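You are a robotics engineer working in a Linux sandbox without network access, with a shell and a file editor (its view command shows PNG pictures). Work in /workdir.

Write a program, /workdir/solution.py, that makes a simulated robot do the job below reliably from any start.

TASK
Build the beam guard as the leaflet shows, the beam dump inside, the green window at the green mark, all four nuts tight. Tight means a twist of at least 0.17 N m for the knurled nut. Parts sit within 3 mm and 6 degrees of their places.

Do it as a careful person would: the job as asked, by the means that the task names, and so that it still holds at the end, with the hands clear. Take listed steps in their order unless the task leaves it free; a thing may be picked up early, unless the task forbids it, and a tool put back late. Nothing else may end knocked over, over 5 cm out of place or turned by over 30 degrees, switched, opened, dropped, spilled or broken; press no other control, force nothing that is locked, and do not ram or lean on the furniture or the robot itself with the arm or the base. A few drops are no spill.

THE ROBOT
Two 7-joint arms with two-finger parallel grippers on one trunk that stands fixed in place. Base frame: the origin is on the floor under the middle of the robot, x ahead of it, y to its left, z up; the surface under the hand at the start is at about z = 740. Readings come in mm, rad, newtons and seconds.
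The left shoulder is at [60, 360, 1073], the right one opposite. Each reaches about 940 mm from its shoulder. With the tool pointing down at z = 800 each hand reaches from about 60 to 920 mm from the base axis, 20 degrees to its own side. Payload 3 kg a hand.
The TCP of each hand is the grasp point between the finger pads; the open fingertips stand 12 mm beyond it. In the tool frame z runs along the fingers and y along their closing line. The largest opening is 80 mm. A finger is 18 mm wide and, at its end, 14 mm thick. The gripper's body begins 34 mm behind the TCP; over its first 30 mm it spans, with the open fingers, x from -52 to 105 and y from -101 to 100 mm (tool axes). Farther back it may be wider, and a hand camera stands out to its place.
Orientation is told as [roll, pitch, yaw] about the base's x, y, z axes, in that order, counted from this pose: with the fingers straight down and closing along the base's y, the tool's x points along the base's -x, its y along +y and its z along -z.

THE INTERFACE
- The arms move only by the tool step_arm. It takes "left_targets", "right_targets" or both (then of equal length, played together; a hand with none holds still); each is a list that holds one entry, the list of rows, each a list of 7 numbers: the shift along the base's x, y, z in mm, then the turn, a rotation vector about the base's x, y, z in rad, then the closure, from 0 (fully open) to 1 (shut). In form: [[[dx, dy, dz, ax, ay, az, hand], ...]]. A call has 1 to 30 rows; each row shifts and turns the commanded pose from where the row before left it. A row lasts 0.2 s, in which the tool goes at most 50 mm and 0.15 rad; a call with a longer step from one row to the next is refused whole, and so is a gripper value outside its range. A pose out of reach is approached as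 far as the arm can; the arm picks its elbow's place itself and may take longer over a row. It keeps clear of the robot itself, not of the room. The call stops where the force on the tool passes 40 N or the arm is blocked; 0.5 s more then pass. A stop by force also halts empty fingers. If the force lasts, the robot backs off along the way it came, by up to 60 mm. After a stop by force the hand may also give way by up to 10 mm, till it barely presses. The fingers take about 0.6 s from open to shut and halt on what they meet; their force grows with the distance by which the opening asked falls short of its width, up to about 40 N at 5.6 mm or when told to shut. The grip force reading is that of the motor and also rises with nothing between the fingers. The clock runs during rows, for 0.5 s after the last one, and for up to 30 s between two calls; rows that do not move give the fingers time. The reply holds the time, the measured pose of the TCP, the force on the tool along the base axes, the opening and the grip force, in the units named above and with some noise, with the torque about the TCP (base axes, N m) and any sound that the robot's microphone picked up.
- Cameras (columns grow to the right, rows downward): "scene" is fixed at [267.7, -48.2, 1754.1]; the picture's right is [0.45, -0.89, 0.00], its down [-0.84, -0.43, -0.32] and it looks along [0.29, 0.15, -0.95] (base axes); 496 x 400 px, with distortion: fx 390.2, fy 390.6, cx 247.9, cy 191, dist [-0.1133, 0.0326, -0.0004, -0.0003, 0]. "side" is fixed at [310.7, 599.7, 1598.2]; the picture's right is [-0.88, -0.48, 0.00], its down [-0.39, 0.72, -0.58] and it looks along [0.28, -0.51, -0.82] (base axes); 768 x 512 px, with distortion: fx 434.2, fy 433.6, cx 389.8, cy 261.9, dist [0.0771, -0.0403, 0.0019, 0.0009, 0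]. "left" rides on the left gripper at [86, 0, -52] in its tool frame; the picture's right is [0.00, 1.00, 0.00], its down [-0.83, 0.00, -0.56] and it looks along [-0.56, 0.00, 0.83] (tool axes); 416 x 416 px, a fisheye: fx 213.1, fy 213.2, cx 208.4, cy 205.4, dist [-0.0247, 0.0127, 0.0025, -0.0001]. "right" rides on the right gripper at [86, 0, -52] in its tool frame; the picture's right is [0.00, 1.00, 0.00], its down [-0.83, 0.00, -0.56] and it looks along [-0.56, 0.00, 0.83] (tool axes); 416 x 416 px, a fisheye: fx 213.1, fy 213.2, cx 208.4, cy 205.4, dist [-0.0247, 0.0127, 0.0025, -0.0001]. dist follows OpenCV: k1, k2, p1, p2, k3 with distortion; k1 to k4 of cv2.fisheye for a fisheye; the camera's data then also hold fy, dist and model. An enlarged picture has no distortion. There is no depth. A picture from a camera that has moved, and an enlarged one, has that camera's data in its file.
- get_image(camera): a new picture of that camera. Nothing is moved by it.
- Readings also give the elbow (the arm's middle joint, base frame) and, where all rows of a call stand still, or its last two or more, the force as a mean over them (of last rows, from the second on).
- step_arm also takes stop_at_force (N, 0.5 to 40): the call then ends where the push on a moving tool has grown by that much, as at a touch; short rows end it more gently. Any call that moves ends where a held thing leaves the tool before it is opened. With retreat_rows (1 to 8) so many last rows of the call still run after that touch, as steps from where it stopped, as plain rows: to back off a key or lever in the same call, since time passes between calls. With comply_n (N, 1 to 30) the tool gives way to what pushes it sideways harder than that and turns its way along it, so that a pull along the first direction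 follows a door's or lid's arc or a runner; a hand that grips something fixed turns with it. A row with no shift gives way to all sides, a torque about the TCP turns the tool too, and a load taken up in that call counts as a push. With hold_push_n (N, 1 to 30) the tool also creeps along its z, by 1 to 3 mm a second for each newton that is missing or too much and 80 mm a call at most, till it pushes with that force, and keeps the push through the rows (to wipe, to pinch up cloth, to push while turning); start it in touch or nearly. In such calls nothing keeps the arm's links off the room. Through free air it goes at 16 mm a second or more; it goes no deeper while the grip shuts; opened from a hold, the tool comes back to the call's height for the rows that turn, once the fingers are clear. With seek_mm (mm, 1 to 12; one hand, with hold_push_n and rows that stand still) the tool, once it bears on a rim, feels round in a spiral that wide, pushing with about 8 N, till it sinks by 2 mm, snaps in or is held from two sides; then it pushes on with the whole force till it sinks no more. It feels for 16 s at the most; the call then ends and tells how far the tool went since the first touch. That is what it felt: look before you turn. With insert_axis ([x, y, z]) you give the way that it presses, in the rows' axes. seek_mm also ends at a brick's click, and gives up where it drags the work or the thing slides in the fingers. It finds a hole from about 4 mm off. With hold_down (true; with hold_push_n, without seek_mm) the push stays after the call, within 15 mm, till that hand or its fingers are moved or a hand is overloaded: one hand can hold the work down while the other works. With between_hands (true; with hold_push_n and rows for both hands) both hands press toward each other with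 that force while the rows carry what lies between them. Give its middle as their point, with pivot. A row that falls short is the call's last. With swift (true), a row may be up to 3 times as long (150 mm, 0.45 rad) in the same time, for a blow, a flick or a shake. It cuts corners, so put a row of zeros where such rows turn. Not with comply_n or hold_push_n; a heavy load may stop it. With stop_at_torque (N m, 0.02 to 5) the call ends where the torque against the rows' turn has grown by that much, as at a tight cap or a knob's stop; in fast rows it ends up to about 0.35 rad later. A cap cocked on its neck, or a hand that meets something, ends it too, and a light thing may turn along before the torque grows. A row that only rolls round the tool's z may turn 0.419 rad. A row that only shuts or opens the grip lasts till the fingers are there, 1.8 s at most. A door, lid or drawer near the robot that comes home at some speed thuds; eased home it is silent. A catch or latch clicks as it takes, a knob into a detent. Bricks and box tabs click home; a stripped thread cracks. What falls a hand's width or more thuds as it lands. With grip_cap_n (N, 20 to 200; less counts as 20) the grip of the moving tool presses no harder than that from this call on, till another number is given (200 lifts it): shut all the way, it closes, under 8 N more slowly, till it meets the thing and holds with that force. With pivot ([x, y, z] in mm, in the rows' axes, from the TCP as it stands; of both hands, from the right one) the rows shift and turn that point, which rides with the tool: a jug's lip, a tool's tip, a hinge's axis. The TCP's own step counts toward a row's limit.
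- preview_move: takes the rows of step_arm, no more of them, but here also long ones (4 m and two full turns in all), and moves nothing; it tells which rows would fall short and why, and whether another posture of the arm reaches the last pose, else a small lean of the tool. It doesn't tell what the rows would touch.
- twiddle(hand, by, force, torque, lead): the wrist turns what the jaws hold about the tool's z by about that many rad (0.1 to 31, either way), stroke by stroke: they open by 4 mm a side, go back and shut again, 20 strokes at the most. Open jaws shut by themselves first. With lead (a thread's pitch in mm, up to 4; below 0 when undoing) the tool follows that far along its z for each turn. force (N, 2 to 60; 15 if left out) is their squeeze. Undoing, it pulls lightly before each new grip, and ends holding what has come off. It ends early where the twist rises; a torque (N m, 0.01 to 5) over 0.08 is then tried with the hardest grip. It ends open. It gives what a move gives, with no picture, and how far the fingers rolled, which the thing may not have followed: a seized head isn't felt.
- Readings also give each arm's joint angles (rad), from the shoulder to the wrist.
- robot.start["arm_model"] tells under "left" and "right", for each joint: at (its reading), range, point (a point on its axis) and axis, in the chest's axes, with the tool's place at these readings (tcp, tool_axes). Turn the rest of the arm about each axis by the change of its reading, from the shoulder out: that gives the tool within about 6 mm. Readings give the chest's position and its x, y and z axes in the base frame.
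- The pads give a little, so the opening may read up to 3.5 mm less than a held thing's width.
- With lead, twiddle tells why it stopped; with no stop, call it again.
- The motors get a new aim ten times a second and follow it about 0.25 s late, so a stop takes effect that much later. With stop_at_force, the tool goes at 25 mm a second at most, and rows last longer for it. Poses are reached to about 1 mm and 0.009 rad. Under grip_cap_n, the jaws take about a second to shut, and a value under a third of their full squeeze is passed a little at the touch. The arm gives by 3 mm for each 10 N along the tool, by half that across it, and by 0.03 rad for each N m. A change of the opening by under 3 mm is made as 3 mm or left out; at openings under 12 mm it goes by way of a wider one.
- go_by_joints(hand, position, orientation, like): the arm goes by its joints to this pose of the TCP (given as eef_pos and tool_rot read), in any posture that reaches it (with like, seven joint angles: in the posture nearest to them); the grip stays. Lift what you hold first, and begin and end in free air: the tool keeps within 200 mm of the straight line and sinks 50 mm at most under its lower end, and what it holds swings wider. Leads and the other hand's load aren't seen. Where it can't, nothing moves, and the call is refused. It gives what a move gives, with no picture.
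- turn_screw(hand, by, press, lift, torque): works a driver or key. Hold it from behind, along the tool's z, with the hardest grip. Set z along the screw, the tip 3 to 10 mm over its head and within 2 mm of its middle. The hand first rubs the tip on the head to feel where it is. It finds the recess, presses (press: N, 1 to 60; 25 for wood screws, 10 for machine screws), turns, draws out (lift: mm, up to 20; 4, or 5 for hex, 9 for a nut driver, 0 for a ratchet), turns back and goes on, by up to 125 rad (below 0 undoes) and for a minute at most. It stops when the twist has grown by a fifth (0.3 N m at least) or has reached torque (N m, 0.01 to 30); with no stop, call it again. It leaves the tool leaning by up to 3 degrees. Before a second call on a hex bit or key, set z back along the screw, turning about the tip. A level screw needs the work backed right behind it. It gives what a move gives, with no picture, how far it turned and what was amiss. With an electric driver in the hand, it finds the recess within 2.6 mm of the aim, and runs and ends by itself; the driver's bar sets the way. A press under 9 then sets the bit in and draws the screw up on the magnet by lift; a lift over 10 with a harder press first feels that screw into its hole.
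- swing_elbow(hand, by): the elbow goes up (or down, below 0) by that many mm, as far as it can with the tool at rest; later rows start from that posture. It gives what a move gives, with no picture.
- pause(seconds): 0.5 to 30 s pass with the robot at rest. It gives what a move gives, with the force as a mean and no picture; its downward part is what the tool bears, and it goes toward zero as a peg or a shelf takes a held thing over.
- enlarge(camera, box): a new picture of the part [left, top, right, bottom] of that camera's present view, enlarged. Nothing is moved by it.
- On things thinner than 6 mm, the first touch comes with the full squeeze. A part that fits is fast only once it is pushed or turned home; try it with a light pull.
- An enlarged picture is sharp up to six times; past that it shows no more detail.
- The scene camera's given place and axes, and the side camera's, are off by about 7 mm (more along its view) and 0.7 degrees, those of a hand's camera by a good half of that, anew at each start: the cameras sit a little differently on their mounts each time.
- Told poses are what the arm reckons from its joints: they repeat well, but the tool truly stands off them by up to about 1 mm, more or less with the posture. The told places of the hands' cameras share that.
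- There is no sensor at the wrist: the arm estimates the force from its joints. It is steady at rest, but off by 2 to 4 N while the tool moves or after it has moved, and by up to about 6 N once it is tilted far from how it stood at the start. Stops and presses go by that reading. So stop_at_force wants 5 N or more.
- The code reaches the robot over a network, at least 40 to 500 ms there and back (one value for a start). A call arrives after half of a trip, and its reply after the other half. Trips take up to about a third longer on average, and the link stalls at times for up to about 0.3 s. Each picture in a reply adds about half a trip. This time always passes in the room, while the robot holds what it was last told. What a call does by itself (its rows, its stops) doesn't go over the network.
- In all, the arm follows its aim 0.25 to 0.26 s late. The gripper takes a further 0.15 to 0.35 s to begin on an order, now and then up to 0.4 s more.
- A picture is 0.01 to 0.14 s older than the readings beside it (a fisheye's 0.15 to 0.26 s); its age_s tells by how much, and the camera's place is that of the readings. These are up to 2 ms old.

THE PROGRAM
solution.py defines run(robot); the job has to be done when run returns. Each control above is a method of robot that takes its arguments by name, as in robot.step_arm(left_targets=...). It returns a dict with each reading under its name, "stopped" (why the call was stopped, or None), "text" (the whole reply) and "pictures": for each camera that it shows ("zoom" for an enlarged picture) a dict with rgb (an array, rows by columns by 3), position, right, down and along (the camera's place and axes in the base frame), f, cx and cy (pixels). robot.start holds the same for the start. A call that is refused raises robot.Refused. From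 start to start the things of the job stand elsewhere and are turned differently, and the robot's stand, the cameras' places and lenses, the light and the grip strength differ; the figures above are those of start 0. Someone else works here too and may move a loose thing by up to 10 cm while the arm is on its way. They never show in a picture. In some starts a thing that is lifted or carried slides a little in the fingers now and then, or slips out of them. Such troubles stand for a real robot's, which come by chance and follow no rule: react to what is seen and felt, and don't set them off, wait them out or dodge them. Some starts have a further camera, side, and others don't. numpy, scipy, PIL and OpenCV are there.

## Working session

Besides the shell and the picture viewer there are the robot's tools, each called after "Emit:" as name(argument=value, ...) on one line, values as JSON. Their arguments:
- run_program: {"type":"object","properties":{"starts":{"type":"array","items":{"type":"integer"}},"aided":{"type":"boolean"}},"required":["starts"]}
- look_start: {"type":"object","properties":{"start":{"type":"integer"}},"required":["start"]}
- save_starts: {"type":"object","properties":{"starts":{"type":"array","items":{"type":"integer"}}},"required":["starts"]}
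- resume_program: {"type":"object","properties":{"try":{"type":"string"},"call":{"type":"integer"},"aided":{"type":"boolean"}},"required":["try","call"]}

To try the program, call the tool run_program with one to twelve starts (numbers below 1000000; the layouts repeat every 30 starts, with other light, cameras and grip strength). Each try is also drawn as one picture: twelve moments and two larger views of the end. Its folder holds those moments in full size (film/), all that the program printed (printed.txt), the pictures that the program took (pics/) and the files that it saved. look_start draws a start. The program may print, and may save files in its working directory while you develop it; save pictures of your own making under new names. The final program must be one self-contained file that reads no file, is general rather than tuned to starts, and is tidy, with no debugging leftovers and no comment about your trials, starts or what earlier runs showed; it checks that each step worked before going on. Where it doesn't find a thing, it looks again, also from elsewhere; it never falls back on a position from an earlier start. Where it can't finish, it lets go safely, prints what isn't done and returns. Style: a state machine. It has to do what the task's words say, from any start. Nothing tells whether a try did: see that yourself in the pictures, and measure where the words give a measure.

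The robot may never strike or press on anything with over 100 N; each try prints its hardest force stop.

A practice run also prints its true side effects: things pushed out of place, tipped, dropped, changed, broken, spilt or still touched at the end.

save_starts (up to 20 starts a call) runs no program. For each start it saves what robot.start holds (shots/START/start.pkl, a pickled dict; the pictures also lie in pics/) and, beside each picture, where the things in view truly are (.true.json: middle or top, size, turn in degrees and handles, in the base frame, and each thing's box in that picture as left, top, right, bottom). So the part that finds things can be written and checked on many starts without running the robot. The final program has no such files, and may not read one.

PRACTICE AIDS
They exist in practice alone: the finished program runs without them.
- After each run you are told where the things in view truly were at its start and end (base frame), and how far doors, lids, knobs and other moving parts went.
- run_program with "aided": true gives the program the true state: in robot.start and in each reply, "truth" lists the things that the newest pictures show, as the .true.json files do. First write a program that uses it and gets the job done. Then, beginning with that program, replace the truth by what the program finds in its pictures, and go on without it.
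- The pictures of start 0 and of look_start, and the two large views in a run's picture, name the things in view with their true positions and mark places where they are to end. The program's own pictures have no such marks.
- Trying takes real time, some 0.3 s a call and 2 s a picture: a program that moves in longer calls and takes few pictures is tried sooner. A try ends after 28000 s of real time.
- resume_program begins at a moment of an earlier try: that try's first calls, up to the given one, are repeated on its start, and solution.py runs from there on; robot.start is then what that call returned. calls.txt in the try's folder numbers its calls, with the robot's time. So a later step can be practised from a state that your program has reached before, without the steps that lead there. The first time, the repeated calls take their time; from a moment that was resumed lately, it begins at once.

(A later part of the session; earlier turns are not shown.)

```bash
cd /workdir; cat src/c_kit.py src/d_arm.py
```

```text
# ---------------------------------------------------------------- the kit

PLATE_TOP = TABLE + 14
RODS = [(62, 62), (-62, 62), (-62, -62), (62, -62)]
ROD_TOP, ROOF_TOP = 125.0, 136.0
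SLOT = [(3.1, 15), (3.1, 11.8), (7.05, 11.8), (7.05, 9.95), (3.4, 5.9), (-3.4, 5.9), (-7.05, 9.95), (-7.05, 11.8),
        (-3.1, 11.8), (-3.1, 15), (-12, 15), (-14.1, 14.1), (-15, 12)]
QUARTERS = [frame(yaw=k * QUARTER) for k in range(4)]
PROFILE = np.vstack([polygon([apply(turn, [x, y, 0])[:2] for turn in QUARTERS for x, y in SLOT], 0, ANY, 2),
                     circle(0, 0, 0, 3.4, DARK, 12)])
MARK = polygon(rectangle(0, -76, 40, 6), 0, GREEN)


def rod_shape(eye):
    rim, face = circle(0, 0, ROD_TOP - 0.5, 2.6, ANY, 16), circle(0, 0, ROD_TOP, 2.1, ANY, 12)
    return np.vstack([flanks(0, 0, 30, ROD_TOP - 18, 3, eye, ANY, 8),
                      flanks(0, 0, ROD_TOP - 14, ROD_TOP - 1.5, 3, eye, ANY, 1.5),
                      rim[rim[:, :2] @ eye[:2] < 0], face[face[:, :2] @ eye[:2] > 0]])


def base_shape(eye):
    return np.vstack([block((88, 88, 7), 0, eye, DARK, 6), MARK,
                      *(moved(frame(x, y), rod_shape(eye - (x, y, 0))) for x, y in RODS)])


def dump_shape(eye):
    edges = [drum(20, -36, 0, eye, RED)]
    if eye[2] > 0:
        edges.append(circle(0, 0, 0, 13, DARK, 24))
    return np.vstack(edges)


def post_shape(eye):
    end_shows = abs(eye[2] + 55) > 55 + 0.2 * norm(eye[:2])
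    edges = [moved(frame(z=0 if eye[2] > 0 else -110), PROFILE) if end_shows else np.empty((0, 9))]
    for turn in QUARTERS:
        ahead, aside, _ = eye @ turn[:3, :3]
        if ahead > 15 + 0.2 * abs(eye[2]):
            face = [line([15, y, -108], [15, y, -2], ANY, 8) for y in (-3.1, 3.1)]
            face += [line([15, 4 * s, z], [15, 12 * s, z], ANY, 1.5) for s in (-1, 1) for z in (0, -110)
                     if (eye[2] - z) * (z + 55) < 11 * norm(eye[:2])]
            edges.append(moved(turn, np.vstack(face)))
        if (ahead > 15) != (aside > 15):
            rounding = flanks(12, 12, -108, -2, 3, np.array([ahead, aside]), ANY, 6)
            edges.append(moved(turn, rounding[rounding[:, :2].sum(1) > 24]))
    return np.vstack(edges)


def roof_shape(eye):
    return np.vstack([block((79, 79, 2.5), -26, eye, YELLOW, 6), drum(25, -26, 0, eye, BLUE),
                      *(circle(x, y, -26, 4, ANY, 8) for x, y in RODS)])


def roofed_shape(eye):
    return np.vstack([base_shape(eye), moved(frame(z=ROOF_TOP), roof_shape(eye - (0, 0, ROOF_TOP)))])


def nut_shape(eye):
    knurl, collar = drum(12.1, -10, 0, eye, DARK, 60), drum(7, -14, -10, eye, ANY, 30)
    if eye[2] < -14:
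        rim = circle(0, 0, -14, 7, ANY, 30)
        collar = np.vstack([collar, rim[rim[:, :2] @ eye[:2] > 49]])
    hidden = upright(0, 0, -10, 0, 12, 12, 12).hides(collar[:, :3], eye)
    edges = [knurl, collar[~hidden & ((collar[:, 2] < -11) | (eye[2] < -14))]]
    if abs(eye[2] + 7) > 7:
        edges.append(circle(0, 0, 0 if eye[2] > 0 else -14, 3.25, ANY, 12))
    return np.vstack(edges)


def leaflet_shape(eye):
    face = [(-96.5, -210, 0), (0, -210, 265), (0, 210, 265), (-96.5, 210, 0)]
    return np.vstack([line(face[i - 1], face[i], ANY, 10) for i in range(4)])


@dataclass(eq=False)
class Kind:
    name: str
    shape: Callable          # its edge model, given the eye's place
    outline: np.ndarray      # a flat edge model to scan for
    cell: float              # the grid of that scan
    solids: list
    top: float               # the height of its origin while it waits to be used
    period: float            # the turn after which it is the same again; 0 if it is round
    width: float = 0.0       # between the fingers
    play: float = 0.0        # left between it and each open finger
    depth: float = 0.0       # of the TCP under its top
    sure: float = 0.4        # the support from which it counts as seen from afar
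    paint: np.ndarray = None  # a tone that it must show
    patch: np.ndarray = None  # points that have its colour
    two_ended: bool = False  # is the same upside down
    corner: float = 0.0      # how far from its middle the fingers may hold it
    rights: float = 0.0      # the tilt from which it falls back on its foot
    rack: tuple = ()         # what hides its foot while it waits

    @property
    def opening(self):
        return self.width + 2 * self.play

    @property
    def middle(self):
        return self.solids[0].pose[:3, 3]

    def overturned(self):
        return frame(*2 * self.middle, pitch=np.pi)

    def turns(self):
        """The ways in which the part is the same again."""
        turns = [frame(yaw=yaw) for yaw in np.arange(0, 6.28, self.period or np.pi / 12)]
        return np.array(turns + [self.overturned() @ turn for turn in turns if self.two_ended])

    def grips(self, leans, tipped):
        """Poses of the hand on the part. A leaning hand holds it toward its corner, and a lying post anywhere along it."""
        lying = tipped and self is POST
        return [frame(0 if lying else self.corner * np.sin(lean), 0, -self.depth - deeper - 6, pitch=lean) @ frame(z=6)
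                for lean in leans for deeper in ((0, 20, 41, 62) if lying and 0.8 < abs(lean) < 2.3 else (0,))]

    def like(self, pose, other):
        """The same part, with its pose told so that it is turned about as the other pose is."""
        poses = pose @ self.turns()
        pose = poses[np.argmin(angle_between(poses, other))]
        return pose if self.period else pose @ frame(yaw=yaw_of(inv(pose) @ other))

    def uprightest(self, pose):
        """The part told as upright as its looks allow. A pane is too nearly square to tell its sides apart."""
        turns = [frame(*self.middle, pitch=pitch) @ frame(*-self.middle) for pitch in ((0, QUARTER) if self.rack else (0,))]
        return min((self.like(pose @ turn, np.eye(4)) for turn in turns), key=tilt_of)


def pane_kind(name, tone):
    outline = np.vstack([line([-53, y, 0], [53, y, 0], ANY) for y in (-2.5, 2.5)])
    return Kind(name, lambda eye: block((53, 2.3, 52), 0, eye, tone, 4, creases=True), outline, 1.5,
                [upright(0, 0, -104, 0, 53, 2.5)], TABLE + 110, np.pi, width=5, play=6.5, depth=6, sure=0.28, paint=tone,
                patch=line([-50, 0, -1], [50, 0, -1], ANY)[:, :3], two_ended=True, corner=41,
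                rack=(upright(0, 0, -110, -84, 70, 30),))


BASE = Kind("base", base_shape, np.vstack([polygon(rectangle(0, 0, 88, 88), 0, DARK, 6), MARK]), 3.5,
            [upright(0, 0, -14, 0, 88, 88), *(upright(x, y, 0, ROD_TOP, 3, 3, 3) for x, y in RODS)], PLATE_TOP, 2 * np.pi)
DUMP = Kind("beam dump", dump_shape, np.vstack([circle(0, 0, 0, 20, RED), circle(0, 0, 0, 13, DARK, 18)]), 2,
            [upright(0, 0, -36, 0, 20, 20, 20)], TABLE + 36, 0,
            width=40, play=9, depth=12, paint=RED, patch=circle(0, 0, 0, 16, ANY)[:, :3], rights=0.5)
POST = Kind("post", post_shape, PROFILE, 1.25, [upright(0, 0, -110, 0, 15, 15, 3)], TABLE + 110, QUARTER,
            width=30, play=10, depth=8, two_ended=True, corner=8)
PANEL, WINDOW = pane_kind("blue panel", BLUE), pane_kind("green window", GREEN)
ROOF = Kind("roof", roof_shape, polygon(rectangle(0, 0, 79, 79), -26, YELLOW, 6), 3,
            [upright(0, 0, -31, -26, 79, 79), upright(0, 0, -26, 0, 25, 25, 25)], TABLE + 31, QUARTER,
            width=50, play=10, depth=10, sure=0.36, paint=YELLOW)
NUT = Kind("nut", nut_shape, circle(0, 0, -3, 12.5, DARK), 2,
           [upright(0, 0, -10, 0, 12.5, 12.5, 12.5), upright(0, 0, -14, -10, 7, 7, 7)], TABLE + 14, 0,
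           width=24, play=7.5, depth=-0.5, sure=0.34, patch=circle(0, 0, -5, 7, ANY)[:, :3], rights=0.8)
LEAFLET = Kind("leaflet", leaflet_shape,
               np.vstack([line([-96.5, 210, 0], [-96.5, -210, 0], BLUE, 8),
                          *(line([-96.5, y - 25, 0], [-96.5, y + 25, 0], BLUE, 4) for y in (-240, 240))]), 5,
               [Solid(frame(-48.2, 0, 132.5, pitch=0.349) @ frame(75), (75, 210, 141))], TABLE, 2 * np.pi)
PARTS = (POST, PANEL, WINDOW, ROOF, DUMP, NUT)


@dataclass(eq=False)
class Seat:
    """A part's place on the base."""
    kind: Kind
    pose: np.ndarray
    entry: float             # how far the part slides down from where it begins to engage
    thread: float = 0.0      # how far it is then screwed on


STEPS = [[Seat(DUMP, frame(z=30), 6)],
         [Seat(POST, frame(x, y, 105), 130) for x, y in RODS],
         [Seat(PANEL, turn @ frame(0, -62, 104), 105) for turn in QUARTERS[1:]],
         [Seat(WINDOW, frame(0, -62, 104), 105)],
         [Seat(ROOF, frame(z=ROOF_TOP), 20)],
         [Seat(NUT, frame(x, y, 124), 9, 6) for x, y in RODS]]
SEATS = [seat for step in STEPS for seat in step]


@dataclass(eq=False)
class Thing:
    kind: Kind
    pose: np.ndarray
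    shifted: bool = False    # has been stood on a free spot
    examined: bool = False   # has been looked at from all sides

    @property
    def middle(self):
        return apply(self.pose, self.kind.middle)

    @property
    def tipped(self):
        return tilt_of(self.pose) > 0.3

    def solids(self):
        return [solid.moved(self.pose) for solid in self.kind.solids]

    def skin(self):
        return np.vstack([solid.skin() for solid in self.solids()])

    def corners(self):
        return np.vstack([apply(solid.pose, corners(solid.half)) for solid in self.solids()])


# ---------------------------------------------------------------- the arms

class Setback(Exception):
    """A step did not work out."""


HAND = [upright(0, 0, 34, 100, 31, 101, 10), upright(41, 0, 34, 85, 11, 22), upright(-70, 0, 34, 80, 35, 18),
        upright(0, 0, 100, 135, 45, 90, 45), upright(0, 0, 135, 260, 52, 52, 52)]
HAND_SKIN = np.vstack([solid.skin() for solid in HAND])


def fingers(gap):
    return [finger for s in (-1, 1) for finger in (upright(0, s * (gap / 2 + 7), -12, 8, 9, 7),
                                                   upright(0, s * (gap / 2 + 15), 8, 34, 10, 11))]


@cache
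def hand_skin(gap):
    return np.vstack([HAND_SKIN, *(finger.skin(5) for finger in fingers(gap))])


class Arm:
    def __init__(self, robot, side):
        model = robot.start["arm_model"][side]
        self.robot, self.side, self.lens = robot, side, robot.start["pictures"][side]
        self.shoulder = np.add(robot.start["chest position"], model["point"][0])
        self.roll_middle = np.mean(model["range"][6]) * np.sign(model["axis"][6][2])
        self.roll_limit = np.ptp(model["range"][6]) / 2 - 0.3
        self.outward, self.home = np.sign(self.shoulder[1]), list(robot.start[side + "_joint angles"])
        self.mount, self.calibrated, self.closure = MOUNT, False, 0.0
        self.load = None     # the held thing, with its pose in the hand
        self.read(robot.start)
        self.aim = self.pose

    def read(self, reply):
        self.pose = frame(*reply[self.side + "_eef_pos"], *reply[self.side + "_tool_rot"][::-1])
        self.gap, self.squeeze = reply[self.side + "_finger_gap"], reply[self.side + "_grasp_force"]
        self.wound = abs(reply[self.side + "_joint angles"][0]) > 1.6

    def middle_yaw(self, pose):
        """The yaw of the hand at this place with the last joint in the middle of its range."""
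        x, y, _ = apply(pose, [0, 0, 207]) - self.shoulder
        return np.arctan2(y, x) + self.roll_middle

    def roll(self, pose):
        return wrap(yaw_of(pose) - self.middle_yaw(pose))

    def span_slack(self, pose):
        """By how much the wrist lies within the arm's reach, as far as the elbow and the wrist's bend allow."""
        wrist = (apply(pose, [0, 0, 207]) - self.shoulder) @ pose[:3, :3]
        span = np.hypot(norm(wrist[:2]) - 88, wrist[2])
        forearm = np.arccos(np.clip((span ** 2 + 393 ** 2 - 327 ** 2) / (2 * 393 * span), -1, 1)) + 0.21
        bend = np.arctan2(norm(wrist[:2]) - 88, -wrist[2]) - forearm
        return min(706 - span, span - 235, 400 * (bend + 0.3))

    def wrist_joint(self, pose):
        wrist = apply(pose, [0, 0, 207])
        return wrist + 88 * unit(pose[:3, :2] @ ((self.shoulder - wrist) @ pose[:3, :2]))

    def slack(self, pose):
        return min(self.span_slack(pose), 200 * (self.roll_limit - abs(self.roll(pose))))

    def within_reach(self, pose):
        for _ in range(40):
            if self.span_slack(pose) < 0:
                out = pose[:2, 3] - self.shoulder[:2]
                pose = frame(*unit(out) * 5 * np.sign(550 - norm(out))) @ pose
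        return pose

    def path(self, start, goal, step, turn):
        """Poses along the straight way, which turns the way round that the last joint allows."""
        yaws = [self.middle_yaw(pose) + self.roll(pose) for pose in (start, goal)]
        leans = [untwist(frame(yaw=-yaw) @ pose)[3:] for yaw, pose in zip(yaws, (start, goal))]
        shift, angle = goal[:3, 3] - start[:3, 3], np.hypot(yaws[1] - yaws[0], norm(leans[1] - leans[0]))
        n = int(max(1, np.ceil(norm(shift) / step), np.ceil(angle / turn)))
        return [frame(*(start[:3, 3] + t * shift), (1 - t) * yaws[0] + t * yaws[1])
                @ twist(np.r_[0, 0, 0, (1 - t) * leans[0] + t * leans[1]]) for t in np.linspace(0, 1, n + 1)]

    def move(self, goal, step=40.0, turn=0.14, rest=0, leeway=0.0, **stops):
        """Goes straight to the goal, or as near as the leeway asks. Tells whether one of the given stops ended the move."""
        poses = self.path(self.aim, goal, step, turn)
        rows = [[*(b - a)[:3, 3].tolist(), *untwist(b @ inv(a))[3:].tolist(), self.closure] for a, b in zip(poses, poses[1:])]
        rows += [[0] * 6 + [self.closure]] * rest
        for first in range(0, len(rows), 30):
            reply = self.robot.step_arm(**{self.side + "_targets": [rows[first:first + 30]]}, **stops)
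            self.read(reply)
            short = any("out of reach" in key for key in reply)
            if self.load and not self.holds(self.load.kind):
                self.aim = self.pose
                raise Setback(f"the {self.load.kind.name} has slipped out")
            if reply["stopped"] or short:
                break
        else:
            error = untwist(inv(goal) @ self.pose)
            self.aim = goal @ twist(0.2 * error) if norm(error[:3]) < 3 else self.pose
            return False
        self.aim = self.pose
        if not reply["stopped"] and norm((goal - self.pose)[:3, 3]) < leeway:
            return False
        if short or "asked" not in reply["stopped"]:
            raise Setback(f"the {self.side} arm was held up ({reply['stopped'] or 'out of reach'})")
        if "stop_at_force" in stops:
            way = unit((goal - poses[0])[:3, 3])
            self.aim = frame(*way * (way @ (self.pose - goal)[:3, 3])) @ goal
        return True

    def feel(self, goal, force, step=3.0):
        """Goes gently to the goal, and tells how far short of it it met something. A touch counts when it repeats."""
        back, touch = unit((self.aim - goal)[:3, 3]), np.inf
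        while self.move(goal, step, stop_at_force=force):
            short = back @ (self.pose - goal)[:3, 3]
            if short > touch - 1.5 or short < 1.5:
                return short
            touch = short
            self.move(frame(*back * (short + 3)) @ goal)
        return 0.0

    def settle(self, goal):
        for _ in range(3):
            self.move(goal, step=12, rest=2)
            if apart(self.pose, goal) < 0.4:
                break
            self.aim = self.aim @ twist(0.6 * untwist(inv(self.aim) @ self.pose))

    def unwind(self):
        """Takes up the posture of the start again, with the elbow up, and leaves the hand where it is."""
        self.read(self.robot.go_by_joints(hand=self.side, position=self.pose[:3, 3].tolist(),
                                          orientation=[0, 0, float(yaw_of(self.pose))], like=self.home))
        self.aim = self.pose

    def open_to(self, gap):
        self.closure, self.load = float(np.clip(1 - gap / 80, 0, 1)), None
        self.move(self.aim, rest=1)

    def holds(self, kind):
        return -3.5 < self.gap - kind.width < 2

    def solids(self, load=True):
        """What hides things from the hand's camera."""
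        own = [HAND[0], *fingers(self.gap), *(self.load.solids() if load and self.load else [])]
        return [solid.moved(self.pose) for solid in own]

    def skin(self):
        return np.vstack([hand_skin(round(self.gap)), *([self.load.skin()] if self.load else [])])

    def window(self, low, high):
        """An enlarged picture between two directions of view, given as tangents."""
        rays = np.stack(np.meshgrid(*np.linspace(low, high, 5).T), -1)
        radius = np.maximum(norm(rays, axis=-1, keepdims=True), 1e-9)
        angle = np.arctan(radius)
        at = rays / radius * angle * np.polyval([*self.lens["dist"][::-1], 1], angle ** 2) * self.lens["f"]
        at += (self.lens["cx"], self.lens["cy"])
        box = np.clip([at[:, 0, 0].max(), at[0, :, 1].max(), at[:, -1, 0].min(), at[-1, :, 1].min()], 0, len(self.lens["rgb"]))
        picture = self.robot.enlarge(camera=self.side, box=[round(edge) for edge in box])["pictures"]["zoom"]
        hand = self.pose.copy()
        axes = np.column_stack([picture[name] for name in ("right", "down", "along")])
        hand[:3, :3] = Rotation.from_matrix(axes @ MOUNT[:3, :3].T).as_matrix()
        log = np.log(picture["rgb"].astype(np.float32) + 12)
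        view = View(log, picture["f"], (picture["cx"], picture["cy"]), hand, self.mount)
        view.screen = self.solids()
        return view

    def look(self, points, margin):
        """An enlarged picture that shows the points and so many mm round them."""
        seen = apply(inv(self.pose @ self.mount), points)
        depth = np.maximum(seen[:, 2:], 20)
        low, high = ((seen[:, :2] - margin) / depth).min(0), ((seen[:, :2] + margin) / depth).max(0)
        return self.window(np.clip(low, -1.3, 0.7), np.clip(high, -0.9, (1.3, 0.95)))

    def overview(self):
        return stitch([self.window((x, y), (x + 1, y + 1)) for x in (-0.95, -0.05) for y in (-1.2, -0.6)], self.mount)
```

```bash
cd /workdir; cat dev/st.py; cat dev/t60.py; cat dev/nt.sh; cat src/z_dev.py; ls runs/039_start311 | head -20
```

```text
from rp import *
def job_at(run,n,state='plan'):
    s=[s for s in states(run) if s['n']==n and s['state']==state][-1]
    j=Job(Replay(run,n)); b=j.bench; B=s['bench']; b.base=B['base']; b.fitted={SEATS[i]:p for i,p in B['fitted']}
    b.loose=[Thing(KINDS[k],p) for k,p in B['loose']]; b.leaflets=[Thing(LEAFLET,p) for p in B['leaflets']]; b.room=np.full((200,300),99.)
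    for a,m in zip(j.arms,s['mounts']): a.mount=m; a.calibrated=True; a.read([e[3] for e in LOG(run)[:n] if 'left_eef_pos' in e[3]][-1]); a.aim=a.pose
    return j
def surveys(run):
    """stitched views of each survey: list of (call, views)"""
    L=LOG(run); out=[]
    for s in states(run):
        if s['state']=='survey':
            ns=[i for i in range(s['n']+1,min(s['n']+45,len(L)+1)) if L[i-1][1]=='enlarge' and L[i-1][0]=='survey'][:16]
            if len(ns)<16: continue
            M=dict(zip(('left','right'),states(run)[-1]['mounts']))
            out.append((s['n'],[stitch([view(run,n) for n in ns[i:i+4]],M[L[ns[i]-1][2]['camera']]) for i in range(0,16,4)]))
    return out
def crop(v,c,r,size=300,im=None):
    u=v.project(np.array([c],float))[0]; k=r*v.f/norm(v.eye-c); im=rgb(v) if im is None else im
    M=np.array([[size/2/k,0,size/2-u[0]*size/2/k],[0,size/2/k,size/2-u[1]*size/2/k]]); return cv2.warpAffine(im,M,(size,size),flags=cv2.INTER_CUBIC)
def looks(run,kinds=('survey','search')):
    """(state record, four stitched views) of each survey and search"""
    L=LOG(run); out=[]; ST=states(run)
    for s,nx in zip(ST,ST[1:]):
        if s['state'] in kinds:
            ns=[i for i in range(s['n']+1,nx['n']+1) if L[i-1][1]=='enlarge'][:16]
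            M=dict(zip(('left','right'),ST[-1]['mounts']))
            if len(ns)==16: out.append((s,nx,lambda ns=ns,M=M:[stitch([view(run,n) for n in ns[i:i+4]],M[L[ns[i]-1][2]['camera']]) for i in range(0,16,4)]))
    return out
def bench_of(s):
    b=Bench(); B=s['bench']; b.base=B['base']; b.fitted={SEATS[i]:p for i,p in B['fitted']}
    b.loose=[Thing(KINDS[k],p) for k,p in B['loose']]; b.leaflets=[Thing(LEAFLET,p) for p in B['leaflets']]; b.room=np.full((200,300),99.) if B['room'] is None else B['room'].astype(float)
    return b
def raw(run,n):
    """the view with its uncompressed picture"""
    import os
    v=view(run,n); c=[]
    for k in range(max(n-30,0),n+90):
        f=f'/workdir/runs/{run}/pics/{k:03d}_zoom.png'
        if os.path.exists(f) and (im:=cv2.imread(f)).shape==v.log.shape:
            l=np.log(im[...,::-1].astype(np.float32)+12); c.append((np.abs(l-v.log).mean(),k,l))
    d,k,v.log=min(c,key=lambda x:x[0]); assert d<.08,(d,k); return v
from st import *
run='039_start302'
for s in states(run):
    if s['state']=='plan' and s['n'] in (139,175,209,245,887,935) or (s['state']=='plan' and 270<s['n']<290):
        j=job_at(run,s['n']); b=j.bench; b.room=s['bench']['room'].astype(float); P=j.planner
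        nut=[t for t in b.loose if t.kind is NUT and norm(t.middle[:2]-(625,184))<10]
        if not nut: print(s['n'],'none'); continue
        nut=nut[0]; solids=b.solids([nut]); out=[]
        for arm,grip in product(j.arms,NUT.grips([0,*LEANS],True)):
            if clearance(apply(grip,hand_skin(NUT.opening)),NUT.solids)<1: continue
            for o in nut.pose@NUT.turns():
                h=o@grip
                if tilt_of(h)>1.15: continue
                h=raised(h,min(sunk(h,NUT.opening),7))
                out.append((round(clearance(apply(h,hand_skin(NUT.opening)),solids),1),arm.side,round(np.degrees(tilt_of(h))),round(np.degrees(yaw_of(h))),round(min(arm.slack(h),arm.slack(backed(h,45)))),round(sunk(h,NUT.opening),1),round(P.strain(arm,h,NUT.opening,45,solids),1)))
        out=[o for o in out if o[5]<.6]
        print(s['n'],nut.pose[:3,3].round(),len(b.fitted),[tuple(map(str,o)) for o in sorted(out,reverse=True)[:4]],sum(o[6]<99 for o in out),P.shifting([nut]) is not None)
# notes of a run between two calls, condensed
awk -v a=$2 -v b=${3:-99999} '$1>=a && $1<=b' /workdir/runs/$1/notes.txt | grep -v "${4:-base base\|seat \|feel\|SOUND\|load \|== INSERT\|== CHECK\|== RECOVER\|STOP\|stroke\|== SET_DOWN\|== TIGHTEN}" | sed 's/  */ /g; s/\[ /[/g; s/ d \[.*//; s/\([0-9]\)\.[0-9]*\([] ]\)/\1\2/4g' | cut -c1-${W:-150}


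# ======== development only
import pickle, time, traceback, sys
np.set_printoptions(suppress=True,precision=2,linewidth=200)
def S(p): return np.r_[p[:3,3],np.degrees(Rotation.from_matrix(p[:3,:3]).as_euler('xyz'))]
class Rec:
    def __init__(s,robot):
        s.robot=robot; s.start=robot.start; s.Refused=robot.Refused; s.log=[]; s.tag=None; s.n=0; s.t=0; s.q7=9
    def __getattr__(s,name):
        def call(**k):
            d=inject(s,k) if name=='step_arm' else getattr(s.robot,name)(**k); s.n+=1; s.t=d.get('time_s',s.t)
            e={a:b for a,b in d.items() if a!='pictures'}
            e['pictures']={c:{**p,'rgb':cv2.imencode('.jpg',p['rgb'],[1,95])[1]} for c,p in d.get('pictures',{}).items()}
            s.log.append((s.tag,name,k,e))
            if d.get('stopped') and 'asked' not in d['stopped']: note('STOP',d['stopped'][:150])
            for l in d['text'].split('\n'):
                if l.lower().startswith(('sound','heard','micro')) or 'thud' in l or 'crack' in l: note('SOUND',l[:100])
            return d
        return call
MODE=0
MODES={1:{'post':.6,'beam dump':.8},2:{'nut':.6,'roof':.7},3:{'blue panel':.5,'green window':.6},4:{'post':.35,'beam dump':.5,'nut':.35,'roof':.4}}
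ODDS=MODES.get(MODE,{}); RNG=None; JOB=None; CARRY=[None,None]
def inject(s,k):
    side='left' if 'left_targets' in k else 'right'; arm=JOB.arms[side=='right']
    if not arm.load or not ODDS or ('left_targets' in k and 'right_targets' in k): return s.robot.step_arm(**k)
    if CARRY[0] is not arm.load:
        CARRY[:]=arm.load,(int(RNG.integers(6,24)) if RNG.random()<ODDS.get(arm.load.kind.name,0)*(.3 if JOB.errand.thing.tipped or JOB.errand.thing.shifted else 1) else 10**6)
    rows=k[side+'_targets'][0]
    if len(rows)<CARRY[1] or 'stop_at_force' in k:
        CARRY[1]-=len(rows)*('stop_at_force' not in k); return s.robot.step_arm(**k)
    c=1-(arm.load.kind.width+5)/80; n=max(CARRY[1],1); CARRY[1]=10**6
    s.robot.step_arm(**{side+'_targets':[rows[:n]+[r[:6]+[c] for r in rows[n:n+1]]+[[0]*6+[c]]*5]})
    d=s.robot.step_arm(**{side+'_targets':[[[0]*6+[1]]]}); note('INJECT',arm.load.kind.name,d[side+'_eef_pos']); return d
REC=None; LINES=[]; FITS=[]
def note(*a): LINES.append(f'{REC.n} {REC.t:.0f} '+' '.join(map(str,a)))
_print=print
def print(*a): note('PRINT',*a); _print(*a)
def _wrap(cls,name,after):
    f=getattr(cls,name)
    def g(self,*a,**k):
        r=f(self,*a,**k); after(self,r,*a,**k); return r
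    setattr(cls,name,g)
def _state(name):
    f=getattr(Job,name)
    def g(self):
        REC.tag=name; e=self.errand
        if name!='plan': note('==',name.upper(),*((e.thing.kind.name,e.arm.side,S(e.origin),'->',S(e.target),f'strain {e.strain:.1f}') if name in('pick','drag') else ()))
        pickle.dump(dict(n=REC.n,state=name,bench=dict(base=self.bench.base,fitted=[(SEATS.index(s),p) for s,p in self.bench.fitted.items()],loose=[(t.kind.name,t.pose) for t in self.bench.loose],leaflets=[t.pose for t in self.bench.leaflets],room=self.bench.room.astype(np.uint8) if name=='plan' and self.bench.room is not None else None),leads=[(t.kind.name,t.pose) for t in self.leads],mounts=[a.mount for a in self.arms]),open('states.pkl','ab'))
        return f(self)
    setattr(Job,name,g)
for _n in State:
    if hasattr(Job,_n.name.lower()): _state(_n.name.lower())
def _win(s,v,*a): v.n=REC.n; REC.log[-1][3]['mount']=s.mount; REC.log[-1][3]['hand']=v.hand
_wrap(Arm,'window',_win)
_wrap(Arm,'feel',lambda s,r,*a,**k:note(f'   feel {r:.1f}',np.array(REC.log[-1][3][s.side+'_ft_force'])))
def _mv(s,r,*a,**k):
    if 'stop_at_torque' in k: e=REC.log[-1][3]; note('   stroke',r,f'roll {s.roll(s.pose):.2f} q7 {e[s.side+"_joint angles"][6]} z {s.pose[2,3]:.1f} gap {s.gap} grip {e[s.side+"_grasp_force"]}',np.array(e[s.side+'_ft_force']))
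_wrap(Arm,'move',_mv)
_wrap(Job,'calibrate',lambda s,r,arm:note('   mount',arm.side,S(inv(MOUNT)@arm.mount),S(s.bench.base)))
_wrap(Bench,'find_parts',lambda s,r,v:note('   parts',*[f'{t.kind.name[-4:]}{S(t.pose)[[0,1,2,4]].round().astype(int)}' for t in s.loose],'leaf',*[S(t.pose)[[0,1,5]].round() for t in s.leaflets]))
_wrap(Bench,'strays',lambda s,r,v,k,*a:note('   strays',k.name,*[f'{t.middle.round()}{S(t.pose)[3:].round()}' for t in r[:3]]))
_hunt=hunt
def hunt(*a):
    t=time.process_time(); r=_hunt(*a); note('   hunt',*[f'{s:.2f}' for p,s in r],f'{time.process_time()-t:.0f}s'); return r
_fit=fit; _best={}
def fit(views,shape,guess,spread,reaches,solids=()):
    r=_fit(views,shape,guess,spread,reaches,solids)
    if r[1]>=_best.get(shape,(0,0,0,-1))[3]: _best[shape]=([getattr(v,'n',None) for v in views],guess,r[0],r[1],list(solids)+views[-1].screen)
    return r
def _sight(name):
    f=getattr(Job,name)
    def g(self,arm,*a,**kw):
        _best.clear()
        try: return f(self,arm,*a,**kw)
        finally:
            for k in (BASE,DUMP,POST,PANEL,WINDOW,ROOF,NUT):
                if k.shape in _best and (k is not BASE or name=='sight_base'):
                    ns,gs,p,s,sol=_best[k.shape]; FITS.append((name,k.name,ns,p,s,[(x.pose,x.half,x.radius) for x in sol]))
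                    note('  ',name[6:],k.name[-4:],f'{s:.2f}',*((S(arm.load.pose) if arm.load else 0,) if name=='sight_load' else (S(inv(self.bench.base)@p),) if name=='sight_seat' else (S(p)[[0,1,2,4,5]],'d',S(inv(gs)@p)[[0,1,2,5]])))
    setattr(Job,name,g)
for _n in ('sight_base','sight_load','sight_loose','sight_seat'): _sight(_n)
def run(robot):
    global REC,JOB,RNG
    REC=Rec(robot); note('odds',ODDS); RNG=np.random.default_rng(int(robot.start['pictures']['scene']['rgb'].sum()))
    try: JOB=Job(REC); JOB.run()
    except Exception: note(traceback.format_exc()); _print(traceback.format_exc()[-600:])
    finally:
        pickle.dump(REC.log,open('log.pkl','wb')); pickle.dump(FITS,open('fits.pkl','wb')); open('notes.txt','w').write('\n'.join(LINES)+'\n')
calls.txt
film
film.png
fits.pkl
log.pkl
notes.txt
pics
printed.txt
solution.py
states.pkl
```

```bash
cd /workdir; W=200 sh dev/nt.sh 039_start311 860 1130 "SOUND\|STOP\|stroke\|base base\|seat " | head -70
```

```text
866 1426 == PICK nut left [391.51 15.63 755.33 0 -0 -30 ] -> [632 -40 883 0 -0 -127] strain 9.6
875 1447 loose nut 0.78 [391.22 10.13 762 0 0 ]
875 1447 == PICK nut left [391.22 10.13 762.7 0 0 -30 ] -> [633 -42 883 0 -0 -127] strain 10.4
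880 1452 loose nut 0.81 [390.97 10.53 763 0 0 ]
884 1461 feel 7.4 [-1. 0.5 2 ]
884 1461 PRINT PICK: the hand met something on its way down
884 1461 == RECOVER
889 1471 == SURVEY
909 1486 parts nut[391 15 756 0] leaf [816. 33. -2.] [789 563 -0] [1050 -360 -0]
909 1486 == PICK nut left [390.59 14.69 755.72 -0 -0 -30 ] -> [633 -40 884 -0 -0 -37] strain 12.6
918 1504 loose nut 0.77 [391.2 10.27 762 0 -0 ]
918 1504 == PICK nut left [391.2 10.27 762.89 0 0 -30 ] -> [633 -41 884 -0 -0 -37] strain 13.7
923 1509 loose nut 0.75 [391.49 10.13 762 0 -0 ]
927 1520 feel 9.5 [-2.3 2.4 2 ]
927 1520 PRINT PICK: the hand met something on its way down
927 1520 == RECOVER
932 1529 == SURVEY
952 1543 parts nut[392 15 756 0] leaf [816. 33. -2.] [789 563 -0] [1050 -360 -0]
952 1543 == PICK nut left [391.57 14.66 756.21 -0 -0 -30 ] -> [633 -41 885 0 0 172] strain 16.1
961 1566 loose nut 0.82 [391.25 10.23 762 0 0 ]
961 1566 == PICK nut left [391.25 10.23 762.94 -0 0 -30 ] -> [633 -41 882 0 0 172] strain 16.8
966 1572 loose nut 0.78 [391.27 9.97 762 0 0 ]
970 1581 feel 8.4 [-1.7 2.8 3]
970 1581 PRINT PICK: the hand met something on its way down
970 1581 == RECOVER
975 1590 == SURVEY
995 1604 parts nut[392 16 755 0] leaf [816. 33. -2.] [789 563 -0] [1050 -360 -0]
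995 1604 == PICK nut left [391.84 15.96 755.49 -0 -0 -30 ] -> [633 -41 885 0 0 -157] strain 18.1
1004 1626 loose nut 0.80 [391.09 10.18 763 0 0 ]
1004 1626 == PICK nut left [391.09 10.18 763.3 0 0 -30 ] -> [633 -42 882 0 0 -157] strain 19.6
1009 1631 loose nut 0.76 [391.47 9.89 761 0 -0 ]
1013 1640 feel 10.1 [-1.8 0.7 2]
1013 1640 PRINT PICK: the hand met something on its way down
1013 1640 == RECOVER
1018 1649 == SURVEY
1038 1664 parts nut[391 17 756 0] leaf [816. 33. -2.] [789 563 -0] [1050 -360 -0]
1038 1664 == PICK nut left [390.72 16.52 756.25 -0 -0 -30 ] -> [633 -40 885 -0 0 37] strain 20.5
1047 1682 loose nut 0.77 [391.27 10.3 762 0 0]
1047 1682 == PICK nut left [391.14 10.43 763.09 0 0 -30 ] -> [633 -41 883 -0 0 37] strain 22.2
1052 1687 loose nut 0.78 [391.08 10.29 763 0 0 ]
1056 1696 feel 7.8 [-1.3 0.3 1]
1056 1696 PRINT PICK: the hand met something on its way down
1056 1696 == RECOVER
1061 1705 == SURVEY
1081 1719 parts nut[392 15 755 0] leaf [816. 33. -2.] [789 563 -0] [1050 -360 -0]
1081 1719 == PICK nut left [392.05 15.21 755.38 0 -0 -30 ] -> [633 -41 885 -0 -0 7] strain 24.6
1090 1736 loose nut 0.79 [391.22 10.03 762 0 0 ]
1090 1736 == PICK nut right [391.38 9.86 761.67 0 -0 105 ] -> [350 70 757 0 0 150] strain 6.4
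1097 1752 loose nut 0.88 [390.52 11.41 763 0 -0 ]
1099 1759 feel 0.0 [2. 0.5 -1]
1103 1762 loose nut 0.88 [390.11 11.85 762 -0 -0 ]
1105 1767 feel 0.0 [1. 0.9 -0]
1107 1770 == SET_DOWN
1110 1773 load nut 0.90 [0.33 -0.03 -6 -0 -25 0]
1117 1785 feel 3.6 [0.6 0.6 0]
1119 1788 == PICK nut right [350. 70. 754. 0 0 165] -> [633 -41 883 0 0 127 ] strain 3.4
1127 1797 loose nut 0.90 [350.27 70.25 754 0 150 ]
1129 1805 feel 0.0 [0.8 1.9 -1]
```

```bash
cd /workdir; cat src/e_bench.py
```

```text
# ---------------------------------------------------------------- what is where

AREA = (220, -600, 960, 520)
MAP_CELL = 4.0
ROUGH, COARSE, FINE = (6, 4, 2.5, 1.5), (8, 5, 3, 2, 1.2), (3, 2, 1.2, 0.8, 0.5)    # how far the rounds of a fit look for edges


def solids_of(things):
    return [solid for thing in things for solid in thing.solids()]


def spread_of(kind, shift, height, lean, turn):
    return shift, shift, height, lean, lean, turn if kind.period else 0


def bench_colour(view):
    points = level_grid((330, -450, 750, 450), TABLE, 10)
    colours = view.sample(points)[view.shows(points)]
    return np.median(colours[colours @ LIGHT >= np.median(colours @ LIGHT)], 0)


def distinct(found, distance):
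    """The poses with the best support among those that lie close together."""
    kept = []
    for pose, support in sorted(found, key=lambda pair: -pair[1]):
        if all(apart(pose, other) > distance for other, _ in kept):
            kept.append((pose, support))
    return kept


def has_colour(view, kind, pose, bench):
    if kind.patch is None:
        return True
    colour = np.median(view.sample(apply(pose, kind.patch[None]))[0], 0) - bench
    if kind is NUT:
        return colour @ DARK > 0.5 and 0 < colour @ BLUE < 0.3 and abs(colour @ GREEN) < 0.15
    return colour @ kind.paint > max(0.2, *(colour @ tone - 0.01 for tone in (RED, GREEN, BLUE)))


def measure(views, kind, guess, reaches, solids):
    """Fits a loose part, which may lie anyhow. Of poses that fit about as well, one wins that explains more edges, is
    level, lies as was guessed and rests on the bench."""
    def likeliest(found):
        def merit(pose, support):
            height = 0 if kind.rack else Thing(kind, pose).skin()[:, 2].min() - TABLE
            evidence = (support - 0.7 * best(found)[1]) * points(pose) / points(best(found)[0])
            level = (abs(pose[2, 2]) > 1 - 1e-8) * (0.12 if pose[2, 2] > 0 else 0.06)
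            familiar = 0.04 * (pose[:3, 2] @ guess[:3, 2] > 0.9)
            return evidence + level + familiar + np.interp(height, (-12, -5, -1.5, 1.5, 4), (-0.4, -0.2, 0, 0, -0.13))

        return max(found, key=lambda pair: merit(*pair))

    def points(pose):
        return sum(len(kind.shape(apply(inv(pose), view.eye))) for view in views)

    def near(start, lean):
        return fit(views, kind.shape, start, spread_of(kind, 10, 10 if lean else 5, lean, 0.1), reaches, solids)

    def turned(yaw, tilt, up=0):
        return frame(*middle + up * sight / sight[2], yaw, tilt) @ frame(*-kind.middle)

    middle = apply(guess, kind.middle)
    solids = [*solids, *(rack.moved(guess) for rack in kind.rack if tilt_of(guess) < 0.3)]
    sight, found = unit(views[0].eye - middle), [near(guess, 0.2)]
    if tilt_of(guess) < 0.3 or not kind.period:
        found += [near(turned(yaw_of(guess), 0, up), 0) for up in (0, -5, 7)]
        found += [near(turned(yaw_of(guess) + turn, 0), 0) for turn in (-0.07, 0.07) if kind.period]
    if not kind.period:
        found += [near(turned(0, np.pi, up), 0) for up in (0, -5)]
        if best(found)[1] < 0.75:
            found += [near(turned(yaw, tilt), 0.2) for tilt in (0.8, QUARTER) for yaw in np.arange(8) * np.pi / 4]
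        found.append(near(likeliest(found)[0] @ kind.overturned(), 0.2))
    pose, support = likeliest(found)
    if not kind.period and tilt_of(pose) > 1e-4:
        pose = frame(*pose[:3, 3], np.arctan2(pose[1, 2], pose[0, 2]), tilt_of(pose))
    return pose, support


def likeness(view, kind, solids):
    """For each pixel, from 0 to 1, how much it looks like this kind of part; NaN where a known thing stands."""
    colour = cv2.GaussianBlur(view.log, (0, 0), 1) - bench_colour(view).astype(np.float32)
    vivid = np.max([colour @ tone for tone in (RED, GREEN, BLUE, YELLOW)], 0)
    if kind is POST:
        slope = cv2.Sobel(colour @ LIGHT, -1, 1, 0) + 1j * cv2.Sobel(colour @ LIGHT, -1, 0, 1)
        stripes = np.abs(ndimage.gaussian_filter(slope ** 2 / (np.abs(slope) ** 2 + 0.04), 2.5))
        like = np.clip(3 * stripes, 0, 1) * np.clip((0.45 - vivid) / 0.1, 0, 1)
    elif kind is NUT:
        like = np.clip((colour @ DARK - 0.5) / 0.4, 0, 1) * (colour @ BLUE < 0.4)
    else:
        like = np.clip((colour @ kind.paint - 0.15) / 0.15, 0, 1) * (colour @ kind.paint >= vivid)
    hidden = np.zeros(like.shape, np.uint8)
    for solid in solids:
        points = apply(solid.pose, corners(np.add(solid.half, 1)))
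        backdrop = solid.half[2] < 0.2 * solid.half[0] and not (kind is NUT and solid.half[0] > 80)
        if not backdrop and apply(inv(view.pose), points)[:, 2].min() > 20:
            cv2.fillConvexPoly(hidden, cv2.convexHull(view.project(points).astype(np.int32)), 1)
    return np.where(hidden, np.nan, like).astype(np.float32)


def aloft(points, solids):
    """How far points hang over the bench, its low trays and the known things."""
    return min([points[:, 2].min() - TABLE - 25, *(solid.distance(points).min() for solid in solids)])


def plausible(views, thing, solids):
    """Whether a thing rests on the bench or on something, outside the known things and in sight."""
    skin = thing.skin()
    core, middle = thing.middle + 0.7 * (skin - thing.middle), thing.middle[None]
    sights = sum(view.shows(middle)[0] and not any(solid.hides(middle, view.eye)[0] for solid in solids) for view in views)
    buried = sum(np.mean(solid.distance(core) <= 0) for solid in solids)
    return skin[:, 2].min() > TABLE - 6 and aloft(skin, solids) < 6 and buried < 0.15 and sights > 0


def carve(views, kind, grid, solids):
    """For each point of a grid in space, from 0 to 1, how well the views agree that it belongs to this kind of part."""
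    seen = []
    for view in views:
        at = view.project(grid.reshape(len(grid), -1, 3)).astype(np.float32) - 0.5
        like = cv2.remap(likeness(view, kind, solids), at, None, cv2.INTER_NEAREST, borderValue=np.nan)
        seen.append(like.reshape(grid.shape[:3]))
    count = np.sum(~np.isnan(seen), 0)
    return np.nan_to_num(np.fmin.reduce(seen) + np.nansum(seen, 0) / np.maximum(count, 1)) / 2 * count / (count + 0.3)


def layings(hull, grid, kind, solids):
    """For each of the likeliest lumps in a carved space, the poses in which the part fills it best."""
    skin = kind.solids[0].skin(max(kind.solids[0].half) / 2.1) - kind.middle
    body, radius = skin - 2 * np.sign(skin) * (np.abs(skin) > 2), norm(skin, axis=1).max()
    size = np.clip(np.median(kind.solids[0].half), 8, 25) / MAP_CELL
    inside, around = (ndimage.gaussian_filter(hull, k * size, mode=("nearest", "nearest", "constant")) for k in (0.6, 1.5))
    lumps = inside - around
    sites = np.argwhere((lumps == ndimage.maximum_filter(lumps, 15)) & (lumps > 0.05))
    sites = sorted(sites, key=lambda site: -lumps[tuple(site)])
    sites = [site for site in sites if aloft(grid[tuple(site)][None], solids) < radius]

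    rim, reach = 50, int(radius / MAP_CELL / 2) + 3
    hull = np.pad(hull, rim)
    turns = Rotation.random(2000 if kind.period else 300, random_state=0).as_rotvec()
    turned, strides = np.array([twist([0, 0, 0, *turn]) for turn in turns]), np.array(hull.strides) // hull.itemsize
    inner, outer = (np.round(points @ turned[:, :3, :3].swapaxes(1, 2) / MAP_CELL).astype(int) @ strides
                    for points in (body, skin + 7 * unit(skin)))
    for site in sites[:6]:
        cells = site + rim + np.argwhere(np.ones((2 * reach + 1,) * 3)) - reach
        cells = cells[hull[tuple(cells.T)] > 0.4]
        if len(cells) == 0:
            continue
        cells = cells[np.random.default_rng(0).permutation(len(cells))[:600]]
        scores = np.array([hull.take(at + inner).mean(1) - 0.3 * hull.take(at + outer).mean(1) for at in cells @ strides])
        peaks, poses = scores.max(0), []
        for _ in range(16):
            i = np.argmax(peaks)
            middle = grid[0, 0, 0] + (cells[np.argmax(scores[:, i])] - rim) * MAP_CELL
            poses.append(frame(*middle) @ turned[i] @ frame(*-kind.middle))
            peaks[angle_between(turned[:, None], turned[i] @ kind.turns()).min(1) < (0.25 if kind.period else 0.6)] = -1
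        yield poses


def hunt(views, kind, area, solids):
    """Finds parts that lie anyhow: carves out the space that looks like the part, lays the part into it in many ways, and
    fits those to the edges. Gives poses with their supports, the best first."""
    def settle(start):
        pose, support = fit(views, kind.shape, start, spread_of(kind, 15, 15, 0.3, 0.3), (8, 6, 4, 3, 2, 1.5), solids)
        return pose, support * plausible(views, Thing(kind, pose), solids)

    grid = np.stack([level_grid(area, z, MAP_CELL) for z in np.arange(TABLE + 2, TABLE + 160, MAP_CELL)], 2)
    found = [best(map(settle, poses)) for poses in layings(carve(views, kind, grid, solids), grid, kind, solids)]
    found = distinct(found, 20)[:3]
    hops = [frame(*kind.middle) @ twist(sign * hop) @ frame(*-kind.middle)
            for hop in np.diag((7, 7, 12, 0.15, 0.15, 0.6)) for sign in (1, -1)]
    for i, (pose, support) in enumerate(found):
        while 0.2 < support < 0.7 and (hopped := best(settle(pose @ hop) for hop in hops))[1] > support + 0.03:
            pose, support = found[i] = hopped
    return [measure(views, kind, kind.uprightest(pose), (3, 2, 1.5), solids) for pose, support in found if support > 0.25]


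class Bench:
    def __init__(self):
        self.base = None
        self.fitted = {}     # for each filled seat, its part's pose on the base
        self.loose = []
        self.leaflets = []
        self.vain = []       # things that were not there on a closer look
        self.room = None     # for each cell of the map, the distance to the nearest cell that is not bare bench

    def guard(self, base=None, fitted=None):
        base, fitted = self.base if base is None else base, self.fitted if fitted is None else fitted
        return [Thing(BASE, base), *(Thing(seat.kind, base @ pose) for seat, pose in fitted.items())]

    def guard_without(self, seat):
        return self.guard(fitted={other: pose for other, pose in self.fitted.items() if other is not seat})

    def solids(self, without=(), guard=None):
        if guard is None:
            guard = [] if self.base is None else self.guard()
        things = [*self.leaflets, *self.loose, *guard]
        wall = [upright(leaflet.pose[0, 3] + 250, 0, TABLE, 1500, 100, 1000) for leaflet in self.leaflets]
        return wall + solids_of(thing for thing in things if thing not in without)

    def lacking(self, kind):
        empty = sum(seat.kind is kind and seat not in self.fitted for seat in SEATS)
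        return empty - sum(thing.kind is kind for thing in self.loose)

    def doubts(self, kind, pose):
        return sum(thing.kind is kind and apart(thing.pose, pose) < 20 for thing in self.vain)

    def taken(self, pose):
        return any(norm((thing.pose - pose)[:3, 3]) < 11 for thing in [*self.loose, *self.guard()])

    def room_at(self, points):
        cells = np.round((points[..., :2] - AREA[:2]) / MAP_CELL).astype(int)
        return self.room[tuple(np.clip(cells, 0, np.array(self.room.shape) - 1).T)]

    def find_leaflets(self, views):
        face = [(96.5 * (t - 1), y, 265 * t) for t in np.linspace(0.02, 0.4, 8) for y in np.linspace(-200, 200, 30)]
        tones, found = [bench_colour(view) for view in views], []
        for view in views:
            for guess, _ in scan(view, moved(frame(z=TABLE), LEAFLET.outline), LEAFLET, (650, -900, 1050, 900), 12):
                if abs(yaw_of(guess)) < 0.6:
                    spread = spread_of(LEAFLET, 30, 1, 0, 0.1)
                    pose, support = fit(views, leaflet_shape, raised(guess, TABLE), spread, (30, 20, 12, 8, 5))
                    points = apply(pose, face)[None]
                    colours = np.vstack([(v.sample(points) - tone)[v.shows(points)] for v, tone in zip(views, tones)])
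                    card = np.sum((colours @ BLUE > 0.08) & (colours @ LIGHT > -0.25)) / (len(colours) + 20)
                    if card > 0.5 and support > 0.25:
                        found.append((pose, support * card))
        self.leaflets = [Thing(LEAFLET, pose) for pose, _ in distinct(found, 400)]

    def map_room(self, views):
        grid, bare = level_grid(AREA, TABLE, MAP_CELL), False
        for view in views:
            colour = view.sample(grid, 1.0) - bench_colour(view)
            plain = (np.abs(colour @ BLUE) < 0.1) & (np.abs(colour @ GREEN) < 0.07) & (colour @ LIGHT > -0.6)
            bare |= plain & view.shows(grid)
        self.room = cv2.distanceTransform(bare.astype(np.uint8), cv2.DIST_L2, 5) * MAP_CELL

    def fit_base(self, views, guess, reaches, fitted=None):
        """Fits the base, leaving out the edges that its own parts hide."""
        guess = at_height(guess, PLATE_TOP)
        parts = solids_of(self.guard(guess, fitted)[1:])
        spread = spread_of(BASE, 2 * reaches[0], 1.5, 0, 0.03 * reaches[0])
        return fit(views, roofed_shape if STEPS[-2][0] in self.fitted else base_shape, guess, spread, reaches, parts)

    def find_base(self, views):
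        """Looks for the base where it was, and failing that all over the bench."""
        pose, support = (None, 0) if self.base is None else self.fit_base(views, self.base, (20, 10, 6, 4))
        if support < 0.5:
            outline = moved(frame(z=PLATE_TOP), BASE.outline)
            guesses = [guess for view in views for guess, _ in scan(view, outline, BASE, AREA, 2)]
            found = [self.fit_base(views, guess @ turn, (10, 6, 4)) for guess in guesses for turn in QUARTERS]
            pose, support = best([(pose, support), *found])
        if support < 0.35:
            raise Setback("the base is not to be seen")
        self.base = pose

    def sightings(self, view, kind, area, count, solids):
        """The parts of one kind that a view may show standing on the bench, each with its support."""
        found, tone = [], bench_colour(view)
        for guess, _ in scan(view, moved(frame(z=kind.top), kind.outline), kind, area, count):
            guess = raised(guess, kind.top)
            middle = guess[None, :3, 3]
            hidden = any(solid.hides(middle, view.eye)[0] for solid in solids)
            if not hidden and np.abs(apply(inv(self.base), middle)[0, :2]).max() > 88 and not self.doubts(kind, guess):
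                found.append(fit([view], kind.shape, guess, spread_of(kind, 10, 3, 0, 0.1), ROUGH, solids))
        return [(pose, support) for pose, support in found
                if support > kind.sure and has_colour(view, kind, pose, tone) and not self.taken(pose)]

    def find_parts(self, views):
        self.loose = []
        for kind in filter(self.lacking, PARTS):
            wanted, solids = self.lacking(kind), self.solids()
            seen = [pair for view in views for pair in self.sightings(view, kind, AREA, 2 * wanted + 8, solids)]
            votes = [(pose, sum(support ** 2 for other, support in seen if apart(pose, other) < 18))
                     for pose, _ in distinct(seen, 20)]
            for guess, _ in distinct(votes, 20)[:wanted]:
                pose, support = measure(views, kind, guess, ROUGH, solids)
                self.loose.append(Thing(kind, pose if support > kind.sure else guess))

    def strays(self, views, kind, area, least):
        """Parts that stand or lie anyhow in the area and are not known yet, the likeliest first."""
        area, solids = np.r_[np.maximum(area[:2], AREA[:2]), np.minimum(area[2:], AREA[2:])], self.solids()
        standing = distinct([pair for view in views for pair in self.sightings(view, kind, area, 4, solids)], 20)
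        found = hunt(views, kind, area, solids) + [measure(views, kind, pose, ROUGH, solids) for pose, _ in standing]
        found = [(pose, support * 0.7 ** self.doubts(kind, pose)) for pose, support in found
                 if plausible(views, Thing(kind, pose), solids) and not self.taken(pose)]
        return [Thing(kind, pose, examined=True) for pose, support in distinct(found, 20) if support > least]
```

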